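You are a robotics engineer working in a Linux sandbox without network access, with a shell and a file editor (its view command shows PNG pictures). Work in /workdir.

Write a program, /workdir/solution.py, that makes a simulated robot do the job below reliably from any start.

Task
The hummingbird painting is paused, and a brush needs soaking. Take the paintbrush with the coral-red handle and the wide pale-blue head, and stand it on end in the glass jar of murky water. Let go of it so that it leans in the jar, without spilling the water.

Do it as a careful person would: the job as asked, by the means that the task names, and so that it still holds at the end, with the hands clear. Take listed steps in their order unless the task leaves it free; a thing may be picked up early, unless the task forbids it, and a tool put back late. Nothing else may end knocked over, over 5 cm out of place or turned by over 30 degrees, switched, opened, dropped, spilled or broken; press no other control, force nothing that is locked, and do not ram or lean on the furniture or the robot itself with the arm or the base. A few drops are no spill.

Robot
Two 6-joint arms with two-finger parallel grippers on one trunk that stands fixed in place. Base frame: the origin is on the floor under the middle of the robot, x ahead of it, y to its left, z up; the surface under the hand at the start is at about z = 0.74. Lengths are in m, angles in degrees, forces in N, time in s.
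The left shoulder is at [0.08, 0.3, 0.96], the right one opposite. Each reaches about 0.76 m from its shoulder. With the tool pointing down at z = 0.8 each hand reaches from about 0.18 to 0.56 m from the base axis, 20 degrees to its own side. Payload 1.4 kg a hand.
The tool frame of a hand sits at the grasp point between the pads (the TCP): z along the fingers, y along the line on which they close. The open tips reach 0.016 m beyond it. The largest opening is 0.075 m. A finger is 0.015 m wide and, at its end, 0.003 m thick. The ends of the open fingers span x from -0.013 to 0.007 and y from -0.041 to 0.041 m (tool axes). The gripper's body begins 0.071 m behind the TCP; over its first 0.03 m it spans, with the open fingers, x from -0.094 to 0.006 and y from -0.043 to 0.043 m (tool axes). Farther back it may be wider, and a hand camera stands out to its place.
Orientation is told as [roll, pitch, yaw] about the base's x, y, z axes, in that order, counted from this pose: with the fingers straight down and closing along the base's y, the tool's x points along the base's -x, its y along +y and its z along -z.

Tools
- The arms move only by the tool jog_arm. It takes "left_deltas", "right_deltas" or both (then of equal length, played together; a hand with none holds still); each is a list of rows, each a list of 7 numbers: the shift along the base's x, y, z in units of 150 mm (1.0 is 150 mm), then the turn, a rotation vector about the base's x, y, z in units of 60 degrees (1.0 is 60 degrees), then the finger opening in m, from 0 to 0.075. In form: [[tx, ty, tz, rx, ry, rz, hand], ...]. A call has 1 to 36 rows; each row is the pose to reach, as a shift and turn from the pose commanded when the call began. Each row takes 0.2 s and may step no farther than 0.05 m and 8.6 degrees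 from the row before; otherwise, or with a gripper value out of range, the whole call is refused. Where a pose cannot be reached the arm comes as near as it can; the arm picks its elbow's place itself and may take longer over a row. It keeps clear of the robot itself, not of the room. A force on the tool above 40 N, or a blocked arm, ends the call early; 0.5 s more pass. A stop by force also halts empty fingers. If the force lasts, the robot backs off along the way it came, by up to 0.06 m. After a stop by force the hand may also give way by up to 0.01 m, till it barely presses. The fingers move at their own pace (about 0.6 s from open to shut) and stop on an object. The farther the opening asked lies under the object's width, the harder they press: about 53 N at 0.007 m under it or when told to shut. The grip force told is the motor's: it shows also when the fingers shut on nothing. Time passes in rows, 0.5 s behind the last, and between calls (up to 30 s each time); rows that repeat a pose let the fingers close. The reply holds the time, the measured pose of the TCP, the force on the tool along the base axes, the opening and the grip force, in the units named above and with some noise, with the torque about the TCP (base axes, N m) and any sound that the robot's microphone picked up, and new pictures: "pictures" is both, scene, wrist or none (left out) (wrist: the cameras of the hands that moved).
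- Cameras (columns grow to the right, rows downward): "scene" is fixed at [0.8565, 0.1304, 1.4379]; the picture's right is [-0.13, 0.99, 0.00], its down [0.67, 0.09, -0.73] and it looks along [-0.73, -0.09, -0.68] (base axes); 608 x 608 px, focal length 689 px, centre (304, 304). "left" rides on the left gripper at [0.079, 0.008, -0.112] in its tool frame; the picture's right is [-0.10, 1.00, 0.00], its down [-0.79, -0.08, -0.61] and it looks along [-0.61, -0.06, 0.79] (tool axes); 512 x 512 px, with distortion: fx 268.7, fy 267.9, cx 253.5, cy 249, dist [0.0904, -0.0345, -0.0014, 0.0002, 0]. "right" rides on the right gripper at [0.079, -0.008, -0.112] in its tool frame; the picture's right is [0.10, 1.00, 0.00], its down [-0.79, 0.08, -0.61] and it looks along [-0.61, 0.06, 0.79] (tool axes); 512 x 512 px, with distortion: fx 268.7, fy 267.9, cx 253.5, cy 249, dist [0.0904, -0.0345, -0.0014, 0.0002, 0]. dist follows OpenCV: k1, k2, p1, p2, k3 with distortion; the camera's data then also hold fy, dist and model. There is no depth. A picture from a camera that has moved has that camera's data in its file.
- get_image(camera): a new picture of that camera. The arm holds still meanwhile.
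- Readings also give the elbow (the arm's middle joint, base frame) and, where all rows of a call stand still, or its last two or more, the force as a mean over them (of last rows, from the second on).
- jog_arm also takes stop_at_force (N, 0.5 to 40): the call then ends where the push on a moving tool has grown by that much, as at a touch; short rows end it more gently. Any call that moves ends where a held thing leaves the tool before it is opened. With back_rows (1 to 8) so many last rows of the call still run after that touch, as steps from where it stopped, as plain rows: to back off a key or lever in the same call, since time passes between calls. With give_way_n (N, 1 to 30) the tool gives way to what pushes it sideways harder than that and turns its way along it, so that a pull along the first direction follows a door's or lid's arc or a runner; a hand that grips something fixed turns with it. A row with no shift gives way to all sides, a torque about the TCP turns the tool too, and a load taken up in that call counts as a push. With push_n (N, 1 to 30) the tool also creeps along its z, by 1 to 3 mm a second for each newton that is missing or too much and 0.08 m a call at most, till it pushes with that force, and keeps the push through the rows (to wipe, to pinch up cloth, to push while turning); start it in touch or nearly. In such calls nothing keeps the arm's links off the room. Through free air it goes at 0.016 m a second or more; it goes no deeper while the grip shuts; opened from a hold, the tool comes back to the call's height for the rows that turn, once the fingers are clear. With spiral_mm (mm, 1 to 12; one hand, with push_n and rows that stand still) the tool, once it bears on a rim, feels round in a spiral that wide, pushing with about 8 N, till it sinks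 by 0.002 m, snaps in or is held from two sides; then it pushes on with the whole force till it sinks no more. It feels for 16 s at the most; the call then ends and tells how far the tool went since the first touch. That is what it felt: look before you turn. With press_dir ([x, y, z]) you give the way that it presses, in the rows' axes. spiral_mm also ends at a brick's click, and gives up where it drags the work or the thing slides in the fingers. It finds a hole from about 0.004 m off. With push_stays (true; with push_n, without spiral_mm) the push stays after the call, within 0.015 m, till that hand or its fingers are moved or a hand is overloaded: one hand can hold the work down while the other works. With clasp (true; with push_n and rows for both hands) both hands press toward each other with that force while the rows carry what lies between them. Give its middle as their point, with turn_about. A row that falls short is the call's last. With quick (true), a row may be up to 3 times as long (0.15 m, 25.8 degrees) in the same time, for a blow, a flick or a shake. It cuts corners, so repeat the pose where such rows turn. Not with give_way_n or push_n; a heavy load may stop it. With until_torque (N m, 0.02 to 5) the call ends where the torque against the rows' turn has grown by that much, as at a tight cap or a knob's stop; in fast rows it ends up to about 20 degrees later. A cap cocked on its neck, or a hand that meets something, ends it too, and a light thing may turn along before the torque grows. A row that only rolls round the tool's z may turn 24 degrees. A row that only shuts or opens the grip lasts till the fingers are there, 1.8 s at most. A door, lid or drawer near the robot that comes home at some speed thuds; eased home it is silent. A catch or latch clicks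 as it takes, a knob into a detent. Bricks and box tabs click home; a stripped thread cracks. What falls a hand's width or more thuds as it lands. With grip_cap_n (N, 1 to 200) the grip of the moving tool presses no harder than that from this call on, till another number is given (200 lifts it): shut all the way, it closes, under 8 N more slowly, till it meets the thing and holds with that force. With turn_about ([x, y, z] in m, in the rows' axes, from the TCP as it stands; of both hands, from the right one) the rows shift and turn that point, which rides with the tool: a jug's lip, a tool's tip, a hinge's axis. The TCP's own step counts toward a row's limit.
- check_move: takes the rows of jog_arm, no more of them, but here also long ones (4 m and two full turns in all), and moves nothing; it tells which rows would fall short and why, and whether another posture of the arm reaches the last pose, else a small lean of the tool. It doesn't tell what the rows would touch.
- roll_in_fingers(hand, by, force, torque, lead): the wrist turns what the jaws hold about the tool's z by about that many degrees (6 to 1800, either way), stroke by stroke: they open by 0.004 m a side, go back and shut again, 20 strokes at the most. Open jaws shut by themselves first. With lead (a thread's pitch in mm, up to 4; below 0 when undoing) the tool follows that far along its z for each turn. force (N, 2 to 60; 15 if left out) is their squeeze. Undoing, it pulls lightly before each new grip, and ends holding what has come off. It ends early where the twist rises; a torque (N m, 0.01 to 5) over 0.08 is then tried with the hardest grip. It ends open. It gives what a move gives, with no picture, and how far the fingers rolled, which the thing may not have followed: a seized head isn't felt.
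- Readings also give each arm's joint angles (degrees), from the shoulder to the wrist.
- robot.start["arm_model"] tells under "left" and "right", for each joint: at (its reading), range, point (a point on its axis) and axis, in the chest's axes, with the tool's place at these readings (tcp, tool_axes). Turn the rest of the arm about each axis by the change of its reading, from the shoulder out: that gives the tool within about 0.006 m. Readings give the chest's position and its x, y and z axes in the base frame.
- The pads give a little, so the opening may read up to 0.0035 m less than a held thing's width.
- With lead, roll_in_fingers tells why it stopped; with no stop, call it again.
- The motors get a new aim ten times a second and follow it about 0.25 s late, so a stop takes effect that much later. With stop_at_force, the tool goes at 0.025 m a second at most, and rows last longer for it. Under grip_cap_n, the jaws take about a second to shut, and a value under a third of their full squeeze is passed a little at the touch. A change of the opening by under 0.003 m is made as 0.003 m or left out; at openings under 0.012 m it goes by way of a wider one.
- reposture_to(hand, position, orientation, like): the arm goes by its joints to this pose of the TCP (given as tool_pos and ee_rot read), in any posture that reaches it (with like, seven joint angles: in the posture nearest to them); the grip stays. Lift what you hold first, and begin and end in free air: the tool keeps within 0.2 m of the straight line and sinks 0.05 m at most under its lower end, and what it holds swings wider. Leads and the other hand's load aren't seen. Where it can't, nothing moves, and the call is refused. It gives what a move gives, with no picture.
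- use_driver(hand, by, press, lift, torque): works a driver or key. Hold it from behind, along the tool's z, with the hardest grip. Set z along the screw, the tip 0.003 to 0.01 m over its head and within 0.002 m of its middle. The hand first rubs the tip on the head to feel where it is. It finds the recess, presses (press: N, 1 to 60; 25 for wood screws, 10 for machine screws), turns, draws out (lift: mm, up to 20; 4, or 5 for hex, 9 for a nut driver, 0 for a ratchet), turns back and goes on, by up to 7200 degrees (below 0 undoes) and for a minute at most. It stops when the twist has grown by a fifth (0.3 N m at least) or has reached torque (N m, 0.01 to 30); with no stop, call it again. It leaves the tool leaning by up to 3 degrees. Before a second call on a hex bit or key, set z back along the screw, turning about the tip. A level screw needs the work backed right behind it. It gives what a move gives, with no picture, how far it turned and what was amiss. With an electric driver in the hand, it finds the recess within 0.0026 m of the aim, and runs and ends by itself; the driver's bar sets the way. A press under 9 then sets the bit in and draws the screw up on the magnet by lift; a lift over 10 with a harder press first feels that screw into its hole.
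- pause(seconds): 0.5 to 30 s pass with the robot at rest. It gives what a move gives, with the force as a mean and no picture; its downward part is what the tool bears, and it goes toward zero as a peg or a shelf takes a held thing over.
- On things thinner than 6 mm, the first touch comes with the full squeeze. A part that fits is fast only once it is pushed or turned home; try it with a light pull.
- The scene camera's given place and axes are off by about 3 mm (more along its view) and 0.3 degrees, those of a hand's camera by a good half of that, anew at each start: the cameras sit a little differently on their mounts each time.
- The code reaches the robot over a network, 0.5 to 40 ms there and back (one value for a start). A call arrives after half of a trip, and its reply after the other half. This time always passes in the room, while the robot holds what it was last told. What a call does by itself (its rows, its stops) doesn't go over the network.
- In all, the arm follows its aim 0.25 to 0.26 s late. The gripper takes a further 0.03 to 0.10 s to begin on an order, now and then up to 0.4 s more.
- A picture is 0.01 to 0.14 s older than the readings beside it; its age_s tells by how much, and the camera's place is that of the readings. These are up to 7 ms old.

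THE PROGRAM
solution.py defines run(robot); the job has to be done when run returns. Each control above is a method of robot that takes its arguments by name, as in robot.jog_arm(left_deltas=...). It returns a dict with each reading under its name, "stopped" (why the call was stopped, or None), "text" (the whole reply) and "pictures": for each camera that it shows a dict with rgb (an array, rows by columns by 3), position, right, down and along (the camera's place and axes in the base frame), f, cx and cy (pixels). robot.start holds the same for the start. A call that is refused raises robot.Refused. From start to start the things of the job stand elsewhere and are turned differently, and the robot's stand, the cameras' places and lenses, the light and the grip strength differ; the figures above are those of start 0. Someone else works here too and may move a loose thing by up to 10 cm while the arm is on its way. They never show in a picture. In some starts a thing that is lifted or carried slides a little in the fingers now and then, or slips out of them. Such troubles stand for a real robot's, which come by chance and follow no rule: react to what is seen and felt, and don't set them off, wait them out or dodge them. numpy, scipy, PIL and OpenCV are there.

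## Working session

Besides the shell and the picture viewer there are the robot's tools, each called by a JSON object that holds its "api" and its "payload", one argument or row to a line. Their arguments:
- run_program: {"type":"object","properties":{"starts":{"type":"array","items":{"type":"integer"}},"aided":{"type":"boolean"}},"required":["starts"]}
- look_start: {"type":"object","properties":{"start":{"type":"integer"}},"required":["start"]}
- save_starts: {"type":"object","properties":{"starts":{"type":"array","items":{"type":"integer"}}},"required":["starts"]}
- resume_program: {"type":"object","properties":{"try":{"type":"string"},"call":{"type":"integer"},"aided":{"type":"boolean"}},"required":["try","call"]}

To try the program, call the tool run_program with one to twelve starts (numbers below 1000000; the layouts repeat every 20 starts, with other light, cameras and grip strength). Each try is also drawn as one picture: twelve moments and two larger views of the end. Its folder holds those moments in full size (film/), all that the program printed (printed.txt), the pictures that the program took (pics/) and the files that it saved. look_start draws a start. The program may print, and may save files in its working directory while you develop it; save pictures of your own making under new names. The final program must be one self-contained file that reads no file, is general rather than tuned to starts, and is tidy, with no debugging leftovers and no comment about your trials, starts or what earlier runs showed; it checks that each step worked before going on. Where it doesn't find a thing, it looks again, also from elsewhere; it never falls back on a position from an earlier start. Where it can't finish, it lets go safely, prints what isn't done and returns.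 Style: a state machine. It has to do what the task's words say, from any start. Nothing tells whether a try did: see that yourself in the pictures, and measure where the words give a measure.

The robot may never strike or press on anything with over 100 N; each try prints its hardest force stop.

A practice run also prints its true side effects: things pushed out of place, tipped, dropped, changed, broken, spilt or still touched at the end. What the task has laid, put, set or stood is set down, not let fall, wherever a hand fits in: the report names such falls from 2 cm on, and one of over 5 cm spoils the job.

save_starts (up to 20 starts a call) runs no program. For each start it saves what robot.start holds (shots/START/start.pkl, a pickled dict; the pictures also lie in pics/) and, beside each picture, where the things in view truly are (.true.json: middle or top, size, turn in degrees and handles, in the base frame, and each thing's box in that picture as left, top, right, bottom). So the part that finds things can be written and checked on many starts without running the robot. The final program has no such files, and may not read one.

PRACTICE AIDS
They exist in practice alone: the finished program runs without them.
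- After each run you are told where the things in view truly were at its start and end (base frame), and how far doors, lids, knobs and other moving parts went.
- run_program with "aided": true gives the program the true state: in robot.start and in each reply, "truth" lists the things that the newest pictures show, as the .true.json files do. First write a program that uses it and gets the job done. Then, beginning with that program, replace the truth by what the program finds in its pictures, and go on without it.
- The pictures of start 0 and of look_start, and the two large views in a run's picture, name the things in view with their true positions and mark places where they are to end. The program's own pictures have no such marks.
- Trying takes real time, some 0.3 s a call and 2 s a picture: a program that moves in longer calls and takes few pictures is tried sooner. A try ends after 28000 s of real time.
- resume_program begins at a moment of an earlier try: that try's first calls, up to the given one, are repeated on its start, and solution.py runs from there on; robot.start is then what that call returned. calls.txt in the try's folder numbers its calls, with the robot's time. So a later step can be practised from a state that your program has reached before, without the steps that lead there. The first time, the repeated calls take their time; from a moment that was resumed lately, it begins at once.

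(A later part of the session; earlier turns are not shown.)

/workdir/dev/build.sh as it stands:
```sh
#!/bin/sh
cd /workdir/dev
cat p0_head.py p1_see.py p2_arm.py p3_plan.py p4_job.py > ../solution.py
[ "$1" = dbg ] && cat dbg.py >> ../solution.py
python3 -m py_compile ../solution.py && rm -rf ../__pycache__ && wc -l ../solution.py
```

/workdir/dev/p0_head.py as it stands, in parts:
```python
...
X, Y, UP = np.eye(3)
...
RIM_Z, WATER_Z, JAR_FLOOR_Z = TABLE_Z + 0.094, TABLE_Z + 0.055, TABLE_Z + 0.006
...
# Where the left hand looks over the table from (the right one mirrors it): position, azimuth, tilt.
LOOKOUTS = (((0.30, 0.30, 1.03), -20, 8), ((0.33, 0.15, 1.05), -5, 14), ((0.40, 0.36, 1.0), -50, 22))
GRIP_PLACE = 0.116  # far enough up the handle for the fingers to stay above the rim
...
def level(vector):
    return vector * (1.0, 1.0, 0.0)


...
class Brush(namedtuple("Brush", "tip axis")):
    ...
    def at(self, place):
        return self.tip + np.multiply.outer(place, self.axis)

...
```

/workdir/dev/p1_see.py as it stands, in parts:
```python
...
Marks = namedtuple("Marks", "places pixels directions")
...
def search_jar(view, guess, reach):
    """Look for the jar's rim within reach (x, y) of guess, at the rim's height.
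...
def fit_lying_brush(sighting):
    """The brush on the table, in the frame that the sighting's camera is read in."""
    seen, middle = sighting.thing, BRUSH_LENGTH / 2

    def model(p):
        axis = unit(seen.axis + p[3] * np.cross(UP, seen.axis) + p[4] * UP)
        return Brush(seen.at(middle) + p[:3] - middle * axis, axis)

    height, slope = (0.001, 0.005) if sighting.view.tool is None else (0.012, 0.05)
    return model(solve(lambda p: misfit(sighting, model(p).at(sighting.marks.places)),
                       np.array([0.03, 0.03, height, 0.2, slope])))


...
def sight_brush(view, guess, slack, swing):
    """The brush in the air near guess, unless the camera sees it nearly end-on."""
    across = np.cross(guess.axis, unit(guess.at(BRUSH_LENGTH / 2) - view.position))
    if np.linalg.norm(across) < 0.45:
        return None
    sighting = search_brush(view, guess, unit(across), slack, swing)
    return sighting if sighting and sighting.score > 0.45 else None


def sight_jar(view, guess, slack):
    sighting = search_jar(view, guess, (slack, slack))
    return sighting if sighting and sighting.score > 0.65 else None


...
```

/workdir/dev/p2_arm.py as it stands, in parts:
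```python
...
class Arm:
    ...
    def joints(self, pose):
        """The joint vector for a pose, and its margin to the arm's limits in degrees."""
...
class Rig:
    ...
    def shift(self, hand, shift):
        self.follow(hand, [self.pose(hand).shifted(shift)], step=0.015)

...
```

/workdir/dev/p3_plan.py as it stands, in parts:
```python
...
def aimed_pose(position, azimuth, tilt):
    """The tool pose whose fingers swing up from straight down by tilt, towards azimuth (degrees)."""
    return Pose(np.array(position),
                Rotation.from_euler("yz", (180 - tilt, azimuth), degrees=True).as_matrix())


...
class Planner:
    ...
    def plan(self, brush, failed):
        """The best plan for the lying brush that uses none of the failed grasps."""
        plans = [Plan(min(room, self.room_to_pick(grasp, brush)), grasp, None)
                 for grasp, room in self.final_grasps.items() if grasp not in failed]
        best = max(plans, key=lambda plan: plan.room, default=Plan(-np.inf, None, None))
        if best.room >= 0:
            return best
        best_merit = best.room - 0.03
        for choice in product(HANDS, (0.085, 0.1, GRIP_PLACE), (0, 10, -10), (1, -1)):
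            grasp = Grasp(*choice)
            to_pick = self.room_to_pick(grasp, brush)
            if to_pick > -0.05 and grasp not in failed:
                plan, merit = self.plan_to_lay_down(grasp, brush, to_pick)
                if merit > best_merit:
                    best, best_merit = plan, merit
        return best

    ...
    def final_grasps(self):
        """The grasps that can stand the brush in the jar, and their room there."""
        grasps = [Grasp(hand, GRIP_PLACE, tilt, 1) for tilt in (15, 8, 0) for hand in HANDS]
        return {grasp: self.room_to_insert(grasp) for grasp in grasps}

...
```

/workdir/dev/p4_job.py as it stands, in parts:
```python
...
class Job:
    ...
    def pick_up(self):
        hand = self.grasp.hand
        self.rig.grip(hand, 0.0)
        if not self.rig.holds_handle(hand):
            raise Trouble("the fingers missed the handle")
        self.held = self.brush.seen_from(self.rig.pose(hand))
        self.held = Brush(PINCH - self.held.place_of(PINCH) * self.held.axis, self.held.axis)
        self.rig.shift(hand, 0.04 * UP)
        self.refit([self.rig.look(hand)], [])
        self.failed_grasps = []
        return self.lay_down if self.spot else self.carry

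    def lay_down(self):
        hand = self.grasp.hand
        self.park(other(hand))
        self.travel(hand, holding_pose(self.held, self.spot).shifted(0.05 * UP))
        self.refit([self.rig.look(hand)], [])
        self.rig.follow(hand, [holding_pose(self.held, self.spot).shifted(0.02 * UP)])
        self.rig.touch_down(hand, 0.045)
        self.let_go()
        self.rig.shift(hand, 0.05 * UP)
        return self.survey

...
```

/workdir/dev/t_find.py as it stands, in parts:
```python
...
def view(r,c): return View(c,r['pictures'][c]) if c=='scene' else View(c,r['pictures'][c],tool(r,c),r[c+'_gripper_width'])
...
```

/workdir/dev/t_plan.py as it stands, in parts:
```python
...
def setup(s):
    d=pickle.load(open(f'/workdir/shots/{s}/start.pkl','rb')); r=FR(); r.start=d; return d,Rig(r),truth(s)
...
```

View /tmp/a.png

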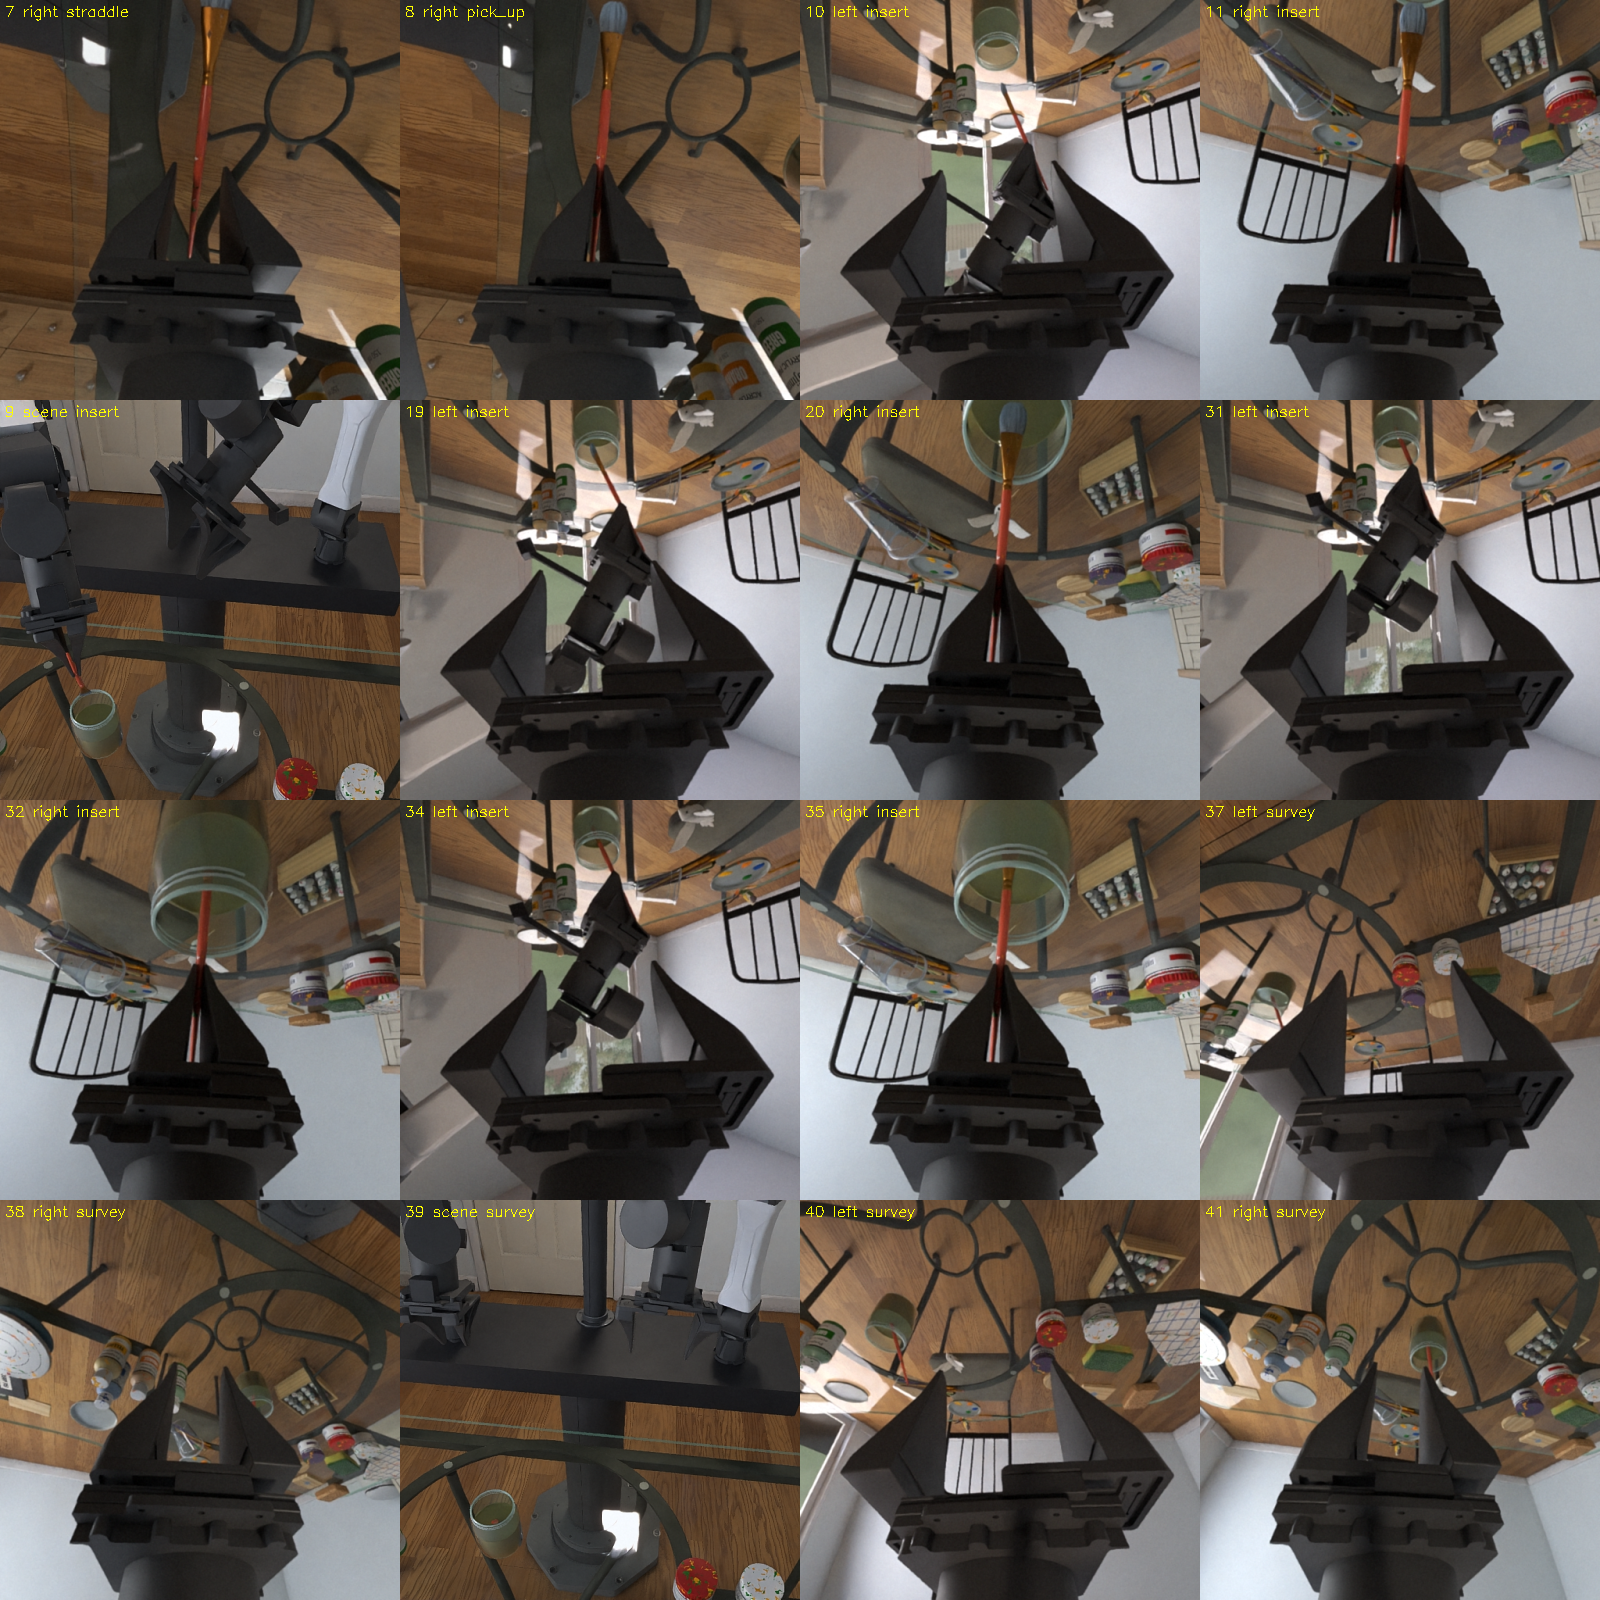

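```bash
cd /workdir/dev && python3 - <<'E'
def sub(f,a,b):
    s=open(f).read(); assert a in s,(f,a); open(f,'w').write(s.replace(a,b))
sub('p0_head.py','(((0.30, 0.30, 1.03), -20, 8), ((0.33, 0.15, 1.05), -5, 14), ((0.40, 0.36, 1.0), -50, 22))','(((0.34, 0.27, 1.04), -30, 28), ((0.36, 0.13, 1.05), -10, 24), ((0.40, 0.36, 1.0), -50, 28))')
sub('p1_see.py','(0.001, 0.005) if sighting.view.tool is None else (0.012, 0.05)','(0.001, 0.005) if sighting.view.tool is None else (0.007, 0.07)')
sub('p1_see.py','''    return sighting if sighting and sighting.score > 0.45 else None
''','''    if not sighting or sighting.score < 0.45:
        return None
    upright = guess.axis[2] > 0.5
    dry = ~(upright & (guess.at(sighting.marks.places)[:, 2] < WATER_Z + 0.018))
    return sighting._replace(marks=Marks(*(column[dry] for column in sighting.marks)))
''')
sub('p3_plan.py','for tilt in (15, 8, 0) for hand','for tilt in (0, 8) for hand')
sub('p3_plan.py','key=lambda plan: plan.room, default','key=lambda plan: plan.room - 0.001 * plan.grasp.tilt,\n                   default')
sub('p4_job.py','self.rig.shift(hand, 0.04 * UP)','self.rig.shift(hand, 0.05 * UP)')
sub('p1_see.py','''sighting.score > 0.65 else None''','''sighting.score > 0.6 else None''')
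E
python3 t_plan.py; python3 - <<'E'
from t_plan import *
d,rig,t=setup(0)
for (x,y,z),az,ti in LOOKOUTS:
    q,m=rig.arms['left'].joints(aimed_pose((x,y,z),az,ti)); print(np.degrees(q).round(),m)
for run in ('005_start0','005_start3'):
    L=pickle.load(open(f'/workdir/runs/{run}/log.pkl','rb'))
    for i,(c,d) in enumerate(L):
        if d['state']=='insert' and c!='scene':
            J=level(np.array(d['T']['water jar']['centre']))+RIM_Z*UP; S=search_jar(view(d,c),J,(0.06,0.06))
            print(run,i,c,S and (round(float(S.score),2),len(S.marks.places),((S.thing-J)*1000).round()))
E
./build.sh dbg
```

```text
0 15 ('right', 0.116, 8, 1)  0.2s
1 10 ('right', 0.116, 10, -1) -> [ 0.45 -0.03] turn 37 then 20 ('right', 0.116, 0, 1) True 0.3s
2 -9 ('right', 0.085, -10, 1) -> [ 0.36 -0.09] turn 21 then 13 ('right', 0.116, 0, 1) True 0.4s
3 12 ('right', 0.085, 0, -1) -> [ 0.36 -0.06] turn 17 then 20 ('left', 0.116, 0, 1) True 0.4s
4 16 ('right', 0.116, 0, 1)  0.1s
5 12 ('right', 0.085, 0, -1) -> [ 0.36 -0.06] turn 38 then 20 ('left', 0.116, 0, 1) True 0.3s
6 12 ('right', 0.085, 0, 1) -> [ 0.42 -0.03] turn 23 then 20 ('left', 0.116, 0, 1) True 0.3s
7 20 ('right', 0.116, 0, 1)  0.1s
8 12 ('left', 0.085, 0, -1) -> [0.36 0.03] turn 64 then 20 ('left', 0.116, 0, 1) True 0.4s
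9 12 ('right', 0.085, 0, -1) -> [ 0.39 -0.06] turn 40 then 20 ('left', 0.116, 0, 1) True 0.3s
10 14 ('left', 0.116, 8, 1)  0.1s
11 12 ('left', 0.1, 0, 1) -> [0.36 0.06] turn 31 then 20 ('left', 0.116, 0, 1) True 0.5s
12 12 ('right', 0.085, 0, -1) -> [ 0.36 -0.12] turn 18 then 20 ('right', 0.116, 0, 1) True 0.4s
13 20 ('right', 0.116, 0, 1)  0.1s
14 20 ('right', 0.116, 0, 1)  0.1s
15 2 ('right', 0.116, 8, 1)  0.1s
16 12 ('right', 0.116, 0, 1) -> [ 0.36 -0.06] turn 38 then 19 ('left', 0.116, 0, 1) True 0.4s
17 7 ('right', 0.116, 0, 1)  0.1s
18 20 ('right', 0.116, 0, 1)  0.1s
19 19 ('left', 0.116, 0, 1)  0.1s
[-5.55111512e-17 -2.77555756e-17  0.00000000e+00] 2.220446049250313e-16 [[-0.87  0.    0.5 ]
 [ 0.    1.    0.  ]
 [-0.5   0.   -0.87]]
[ -2. -11. 102.  64. -13.  25.] 24.32673294988985
[-31.   6.  83.  69.   8. -20.] 19.275151031047578
[ 16.   9.  91.  68. -25.  63.] 19.729770410170897
005_start0 10 left (0.52, 32, array([-21.,  39.,   0.]))
005_start0 11 right None
005_start0 13 left (0.58, 36, array([-22.,  39.,   0.]))
005_start0 14 right None
005_start0 16 left (0.56, 35, array([-22.,  39.,   0.]))
005_start0 17 right (0.44, 22, array([12., 15.,  0.]))
005_start0 19 left (0.5, 36, array([-22.,  39.,   0.]))
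005_start0 20 right (0.73, 34, array([10., 12.,  0.]))
005_start0 22 left (0.52, 33, array([-21.,  39.,   0.]))
005_start0 23 right (0.72, 34, array([13., 14.,  0.]))
005_start0 25 left (0.53, 34, array([-22.,  39.,   0.]))
005_start0 26 right (0.79, 38, array([10., 11.,  0.]))
005_start0 28 left (0.53, 34, array([-22.,  39.,   0.]))
005_start0 29 right (0.89, 44, array([ 9., 11.,  0.]))
005_start0 31 left (0.58, 37, array([-21.,  39.,   0.]))
005_start0 32 right (0.75, 43, array([13., 14.,  0.]))
005_start0 34 left (0.52, 34, array([-22.,  39.,   0.]))
005_start0 35 right (0.89, 47, array([10., 15.,  0.]))
005_start3 21 left None
005_start3 22 right (0.7, 44, array([-14., -15.,   0.]))
005_start3 24 left None
005_start3 25 right (0.71, 44, array([-14., -15.,   0.]))
005_start3 27 left None
005_start3 28 right (0.67, 39, array([-11., -11.,   0.]))
005_start3 30 left (0.4, 38, array([ 43., -54.,   0.]))
005_start3 31 right (0.61, 40, array([-16., -15.,   0.]))
005_start3 33 left (0.56, 45, array([ 1., -2.,  0.]))
005_start3 34 right (0.63, 35, array([-11.,  -9.,   0.]))
005_start3 36 left (0.23, 28, array([51., 11.,  0.]))
005_start3 37 right (0.51, 33, array([-14., -21.,   0.]))
1108 ../solution.py
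```

{"api": "run_program", "payload": {
  "starts": [1,2,4,5,6,7],
  "aided": true
}}

```text
start 1: the program ran to its end; ended at 389 s after 383 calls; force stops 0; side effects: none; picture: runs/006_start1/film.png
truly, at the start (base frame, m): wide paintbrush middle [0.507, -0.043, 0.744], turned 68.0 degrees; water jar middle [0.516, 0.122, 0.787], turned 37.0 degrees; bottle cap middle [0.555, -0.395, 0.857], turned -80.0 degrees; bottle cap middle [0.558, -0.33, 0.857], turned -100.0 degrees; bottle of yellow paint middle [0.555, -0.395, 0.801], turned -80.0 degrees; pot lid middle [0.575, 0.23, 0.787], turned -90.0 degrees; bottle cap middle [0.565, -0.263, 0.857], turned -95.0 degrees; bottle cap middle [0.612, -0.385, 0.857], turned -70.0 degrees; bottle of orange paint middle [0.558, -0.33, 0.801], turned -100.0 degrees; pot of red paint middle [0.575, 0.23, 0.765], turned -90.0 degrees; pot lid middle [0.572, 0.325, 0.787], turned -90.0 degrees; bottle of green paint middle [0.565, -0.263, 0.801], turned -95.0 degrees; bottle of blue paint middle [0.612, -0.385, 0.801], turned -70.0 degrees; pot of white paint middle [0.572, 0.325, 0.765], turned -90.0 degrees; turntable plate middle [0.62, -0.58, 0.787], turned to -0.0 degrees (shut 0.0, open 360.0); pot lid middle [0.665, 0.22, 0.787], turned -90.0 degrees
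truly, at the end (base frame, m): wide paintbrush middle [0.537, 0.118, 0.821], turned 159.0 degrees; water jar middle [0.519, 0.121, 0.787], turned 39.0 degrees; bottle cap middle [0.565, -0.263, 0.857], turned -95.0 degrees; bottle cap middle [0.558, -0.33, 0.857], turned -100.0 degrees; bottle cap middle [0.555, -0.395, 0.857], turned -80.0 degrees; bottle of green paint middle [0.565, -0.263, 0.801], turned -95.0 degrees; bottle of orange paint middle [0.558, -0.33, 0.801], turned -100.0 degrees; bottle cap middle [0.612, -0.385, 0.857], turned -70.0 degrees; pot lid middle [0.575, 0.23, 0.787], turned -90.0 degrees; pot lid middle [0.572, 0.325, 0.787], turned -90.0 degrees; bottle of yellow paint middle [0.555, -0.395, 0.801], turned -80.0 degrees; pot of red paint middle [0.575, 0.23, 0.765], turned -90.0 degrees; pot of white paint middle [0.572, 0.325, 0.765], turned -90.0 degrees; bottle of blue paint middle [0.612, -0.385, 0.801], turned -70.0 degrees; pot lid middle [0.665, 0.22, 0.787], turned -90.0 degrees; pot of purple paint middle [0.665, 0.22, 0.765], turned -90.0 degrees
truly, parts that move: turntable plate turns from 0 (shut) to 360 (open) degrees: -0 at the start, -0 to -0 on the way, -0 at the end
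Done: the brush leans head down in the jar.
survey approach straddle survey approach straddle pick_up lay_down survey approach straddle pick_up carry insert carry insert carry insert !the jar was moved out of reach recover lay_down survey approach straddle pick_up carry insert !the right hand fell short of its goal recover lay_down !the right hand fell short of its goal recover survey approach straddle pick_up carry insert carry insert carry insert release survey finish t 388.5

start 2: the program ran to its end; ended at 121 s after 120 calls; force stops 0; side effects: none; picture: runs/006_start2/film.png
truly, at the start (base frame, m): wide paintbrush middle [0.465, -0.245, 0.744], turned 84.0 degrees; water jar middle [0.519, 0.154, 0.787], turned 167.0 degrees; bottle cap middle [0.555, -0.345, 0.857], turned -80.0 degrees; bottle cap middle [0.558, -0.28, 0.857], turned -100.0 degrees; bottle of yellow paint middle [0.555, -0.345, 0.801], turned -80.0 degrees; bottle cap middle [0.612, -0.335, 0.857], turned -70.0 degrees; bottle of orange paint middle [0.558, -0.28, 0.801], turned -100.0 degrees; bottle cap middle [0.565, -0.213, 0.857], turned -95.0 degrees; pot lid middle [0.575, 0.28, 0.787], turned -90.0 degrees; turntable plate middle [0.62, -0.53, 0.787], turned to -0.0 degrees (shut 0.0, open 360.0); bottle of blue paint middle [0.612, -0.335, 0.801], turned -70.0 degrees
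truly, at the end (base frame, m): wide paintbrush middle [0.532, 0.165, 0.82], turned -139.0 degrees; water jar middle [0.519, 0.154, 0.787], turned 168.0 degrees; bottle cap middle [0.558, -0.28, 0.857], turned -100.0 degrees; bottle cap middle [0.555, -0.345, 0.857], turned -80.0 degrees; bottle cap middle [0.565, -0.213, 0.857], turned -95.0 degrees; bottle of orange paint middle [0.558, -0.28, 0.801], turned -100.0 degrees; bottle cap middle [0.612, -0.335, 0.857], turned -70.0 degrees; bottle of yellow paint middle [0.555, -0.345, 0.801], turned -80.0 degrees; bottle of green paint middle [0.565, -0.213, 0.801], turned -95.0 degrees; pot lid middle [0.575, 0.28, 0.787], turned -90.0 degrees; pot lid middle [0.572, 0.375, 0.787], turned -90.0 degrees; pot of red paint middle [0.575, 0.28, 0.765], turned -90.0 degrees; bottle of blue paint middle [0.612, -0.335, 0.801], turned -70.0 degrees; pot of white paint middle [0.572, 0.375, 0.765], turned -90.0 degrees; pot lid middle [0.665, 0.27, 0.787], turned -90.0 degrees; pot of purple paint middle [0.665, 0.27, 0.765], turned -90.0 degrees
truly, parts that move: turntable plate turns from 0 (shut) to 360 (open) degrees: -0 at the start, -0 to -0 on the way, -0 at the end
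Done: the brush leans head down in the jar.
survey approach straddle pick_up !the brush slipped from the fingers recover lay_down !the brush slipped from the fingers recover lay_down survey approach straddle pick_up carry insert release survey finish t 120.6

start 4: the program ran to its end; ended at 51 s after 32 calls; force stops 0; side effects: none; picture: runs/006_start4/film.png
truly, at the start (base frame, m): wide paintbrush middle [0.436, -0.169, 0.744], turned -165.0 degrees; water jar middle [0.48, 0.016, 0.787], turned 110.0 degrees; bottle cap middle [0.515, -0.263, 0.857], turned -95.0 degrees; pot lid middle [0.522, 0.325, 0.787], turned -90.0 degrees; pot lid middle [0.525, 0.23, 0.787], turned -90.0 degrees; bottle of green paint middle [0.515, -0.263, 0.801], turned -95.0 degrees; pot of white paint middle [0.522, 0.325, 0.765], turned -90.0 degrees; bottle cap middle [0.505, -0.395, 0.857], turned -80.0 degrees; pot of red paint middle [0.525, 0.23, 0.765], turned -90.0 degrees; bottle of orange paint middle [0.508, -0.33, 0.801], turned -100.0 degrees; bottle of yellow paint middle [0.505, -0.395, 0.801], turned -80.0 degrees; pot lid middle [0.615, 0.22, 0.787], turned -90.0 degrees; bottle of blue paint middle [0.562, -0.385, 0.801], turned -70.0 degrees; pot of purple paint middle [0.615, 0.22, 0.765], turned -90.0 degrees; sponge middle [0.64, 0.38, 0.756]
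truly, at the end (base frame, m): wide paintbrush middle [0.522, -0.208, 0.744], turned -165.0 degrees; water jar middle [0.48, 0.016, 0.787], turned 110.0 degrees; bottle cap middle [0.508, -0.33, 0.857], turned -100.0 degrees; bottle cap middle [0.505, -0.395, 0.857], turned -80.0 degrees; bottle cap middle [0.515, -0.263, 0.857], turned -95.0 degrees; bottle cap middle [0.562, -0.385, 0.857], turned -70.0 degrees; bottle of orange paint middle [0.508, -0.33, 0.801], turned -100.0 degrees; bottle of yellow paint middle [0.505, -0.395, 0.801], turned -80.0 degrees; pot lid middle [0.522, 0.325, 0.787], turned -90.0 degrees; bottle of green paint middle [0.515, -0.263, 0.801], turned -95.0 degrees; bottle of blue paint middle [0.562, -0.385, 0.801], turned -70.0 degrees; pot of white paint middle [0.522, 0.325, 0.765], turned -90.0 degrees; pot lid middle [0.525, 0.23, 0.787], turned -90.0 degrees; pot of red paint middle [0.525, 0.23, 0.765], turned -90.0 degrees; pot lid middle [0.615, 0.22, 0.787], turned -90.0 degrees; sponge middle [0.64, 0.38, 0.756]
Not done: the brush is not known to stand in the jar, as no arm can get at the brush.
survey approach straddle survey give_up t 50.7

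start 5: the program ran to its end; ended at 371 s after 358 calls; force stops 0; side effects: none; picture: runs/006_start5/film.png
truly, at the start (base frame, m): wide paintbrush middle [0.34, -0.085, 0.744], turned 83.0 degrees; water jar middle [0.5, 0.192, 0.787], turned 176.0 degrees; bottle cap middle [0.515, -0.163, 0.857], turned -95.0 degrees; bottle cap middle [0.508, -0.23, 0.857], turned -100.0 degrees; bottle of green paint middle [0.515, -0.163, 0.801], turned -95.0 degrees; bottle of orange paint middle [0.508, -0.23, 0.801], turned -100.0 degrees; pot lid middle [0.525, 0.33, 0.787], turned -90.0 degrees; pot of red paint middle [0.525, 0.33, 0.765], turned -90.0 degrees; bottle of yellow paint middle [0.505, -0.295, 0.801], turned -80.0 degrees; bottle cap middle [0.562, -0.285, 0.857], turned -70.0 degrees; pot lid middle [0.522, 0.425, 0.787], turned -90.0 degrees; pot lid middle [0.615, 0.32, 0.787], turned -90.0 degrees; bottle of blue paint middle [0.562, -0.285, 0.801], turned -70.0 degrees; bare clay hummingbird middle [0.623, 0.08, 0.764], turned -160.0 degrees; pot of white paint middle [0.522, 0.425, 0.765], turned -90.0 degrees; pot of purple paint middle [0.615, 0.32, 0.765], turned -90.0 degrees
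truly, at the end (base frame, m): wide paintbrush middle [0.516, 0.186, 0.821], turned 158.0 degrees; water jar middle [0.5, 0.192, 0.787], turned 176.0 degrees; bottle cap middle [0.505, -0.295, 0.857], turned -80.0 degrees; bottle cap middle [0.508, -0.23, 0.857], turned -100.0 degrees; bottle cap middle [0.515, -0.163, 0.857], turned -95.0 degrees; bottle cap middle [0.562, -0.285, 0.857], turned -70.0 degrees; bottle of yellow paint middle [0.505, -0.295, 0.801], turned -80.0 degrees; bottle of orange paint middle [0.508, -0.23, 0.801], turned -100.0 degrees; pot lid middle [0.525, 0.33, 0.787], turned -90.0 degrees; bottle of green paint middle [0.515, -0.163, 0.801], turned -95.0 degrees; bottle of blue paint middle [0.562, -0.285, 0.801], turned -70.0 degrees; pot of red paint middle [0.525, 0.33, 0.765], turned -90.0 degrees; pot lid middle [0.522, 0.425, 0.787], turned -90.0 degrees; pot of white paint middle [0.522, 0.425, 0.765], turned -90.0 degrees; pot lid middle [0.615, 0.32, 0.787], turned -90.0 degrees; pot of purple paint middle [0.615, 0.32, 0.765], turned -90.0 degrees
truly, parts that move: turntable plate turns from 0 (shut) to 360 (open) degrees: -0 at the start, -0 to -0 on the way, -0 at the end
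Done: the brush leans head down in the jar.
survey approach straddle pick_up lay_down survey approach straddle pick_up carry insert !the brush could not be steered into the jar recover lay_down survey approach straddle pick_up carry insert !the brush could not be steered into the jar recover lay_down survey approach straddle pick_up carry insert !the brush could not be steered into the jar recover lay_down survey approach straddle pick_up carry insert release survey finish t 371.1

start 6: the program ran to its end; ended at 77 s after 57 calls; force stops 0; side effects: brush coral is still touched; picture: runs/006_start6/film.png
truly, at the start (base frame, m): wide paintbrush middle [0.445, -0.062, 0.744], turned -97.0 degrees; water jar middle [0.602, 0.148, 0.787], turned 168.0 degrees; bottle cap middle [0.515, -0.213, 0.857], turned -95.0 degrees; bottle cap middle [0.508, -0.28, 0.857], turned -100.0 degrees; bottle of green paint middle [0.515, -0.213, 0.801], turned -95.0 degrees; bottle cap middle [0.505, -0.345, 0.857], turned -80.0 degrees; bottle of orange paint middle [0.508, -0.28, 0.801], turned -100.0 degrees; pot lid middle [0.525, 0.28, 0.787], turned -90.0 degrees; pot of red paint middle [0.525, 0.28, 0.765], turned -90.0 degrees; bottle of yellow paint middle [0.505, -0.345, 0.801], turned -80.0 degrees; bottle cap middle [0.562, -0.335, 0.857], turned -70.0 degrees
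truly, at the end (base frame, m): wide paintbrush middle [0.42, -0.027, 0.801], turned -119.0 degrees; water jar middle [0.602, 0.148, 0.787], turned 168.0 degrees; bottle of green paint middle [0.515, -0.213, 0.801], turned -95.0 degrees; bottle cap middle [0.515, -0.213, 0.857], turned -95.0 degrees; bare clay hummingbird middle [0.623, 0.03, 0.764], turned -160.0 degrees; bottle of orange paint middle [0.508, -0.28, 0.801], turned -100.0 degrees; bottle cap middle [0.508, -0.28, 0.857], turned -100.0 degrees; plastic cup middle [0.715, -0.111, 0.772], turned -37.0 degrees; pot lid middle [0.525, 0.28, 0.787], turned -90.0 degrees; bottle of yellow paint middle [0.505, -0.345, 0.801], turned -80.0 degrees; bottle cap middle [0.505, -0.345, 0.857], turned -80.0 degrees; bottle of blue paint middle [0.562, -0.335, 0.801], turned -70.0 degrees; pot lid middle [0.522, 0.375, 0.787], turned -90.0 degrees; round paintbrush middle [0.733, -0.072, 0.756], turned 65.0 degrees; bottle cap middle [0.562, -0.335, 0.857], turned -70.0 degrees; round paintbrush middle [0.738, -0.073, 0.752], turned 57.0 degrees
truly, parts that move: turntable plate turns from 0 (shut) to 360 (open) degrees: -0 at the start, -0 to -0 on the way, -0 at the end
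Not done: the brush is not known to stand in the jar, as the brush slipped from the fingers.
survey approach straddle pick_up !the brush slipped from the fingers recover lay_down !the brush slipped from the fingers recover lay_down !the brush slipped from the fingers recover lay_down !the brush slipped from the fingers recover lay_down !the brush slipped from the fingers recover lay_down !the brush slipped from the fingers recover lay_down !the brush slipped from the fingers give_up t 76.8

start 7: the program ran to its end; ended at 108 s after 101 calls; force stops 0; side effects: none; picture: runs/006_start7/film.png
truly, at the start (base frame, m): wide paintbrush middle [0.421, -0.143, 0.744], turned -113.0 degrees; water jar middle [0.536, 0.021, 0.787], turned 132.0 degrees; bottle cap middle [0.565, -0.213, 0.857], turned -95.0 degrees; bottle cap middle [0.558, -0.28, 0.857], turned -100.0 degrees; bottle of green paint middle [0.565, -0.213, 0.801], turned -95.0 degrees; bottle cap middle [0.555, -0.345, 0.857], turned -80.0 degrees; bottle of orange paint middle [0.558, -0.28, 0.801], turned -100.0 degrees; bottle of yellow paint middle [0.555, -0.345, 0.801], turned -80.0 degrees; bottle cap middle [0.612, -0.335, 0.857], turned -70.0 degrees; bottle of blue paint middle [0.612, -0.335, 0.801], turned -70.0 degrees; pot lid middle [0.575, 0.28, 0.787], turned -90.0 degrees
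truly, at the end (base frame, m): wide paintbrush middle [0.552, 0.03, 0.821], turned -152.0 degrees; water jar middle [0.537, 0.021, 0.787], turned 132.0 degrees; bottle cap middle [0.558, -0.28, 0.857], turned -100.0 degrees; bottle cap middle [0.555, -0.345, 0.857], turned -80.0 degrees; bottle cap middle [0.565, -0.213, 0.857], turned -95.0 degrees; bottle of orange paint middle [0.558, -0.28, 0.801], turned -100.0 degrees; bottle cap middle [0.612, -0.335, 0.857], turned -70.0 degrees; bottle of yellow paint middle [0.555, -0.345, 0.801], turned -80.0 degrees; pot lid middle [0.575, 0.28, 0.787], turned -90.0 degrees; bottle of green paint middle [0.565, -0.213, 0.801], turned -95.0 degrees; pot lid middle [0.572, 0.375, 0.787], turned -90.0 degrees; pot of red paint middle [0.575, 0.28, 0.765], turned -90.0 degrees; bottle of blue paint middle [0.612, -0.335, 0.801], turned -70.0 degrees; pot of white paint middle [0.572, 0.375, 0.765], turned -90.0 degrees; pot lid middle [0.665, 0.27, 0.787], turned -90.0 degrees; pot of purple paint middle [0.665, 0.27, 0.765], turned -90.0 degrees
Done: the brush leans head down in the jar.
survey approach straddle survey approach straddle pick_up carry insert release survey finish t 107.6
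```

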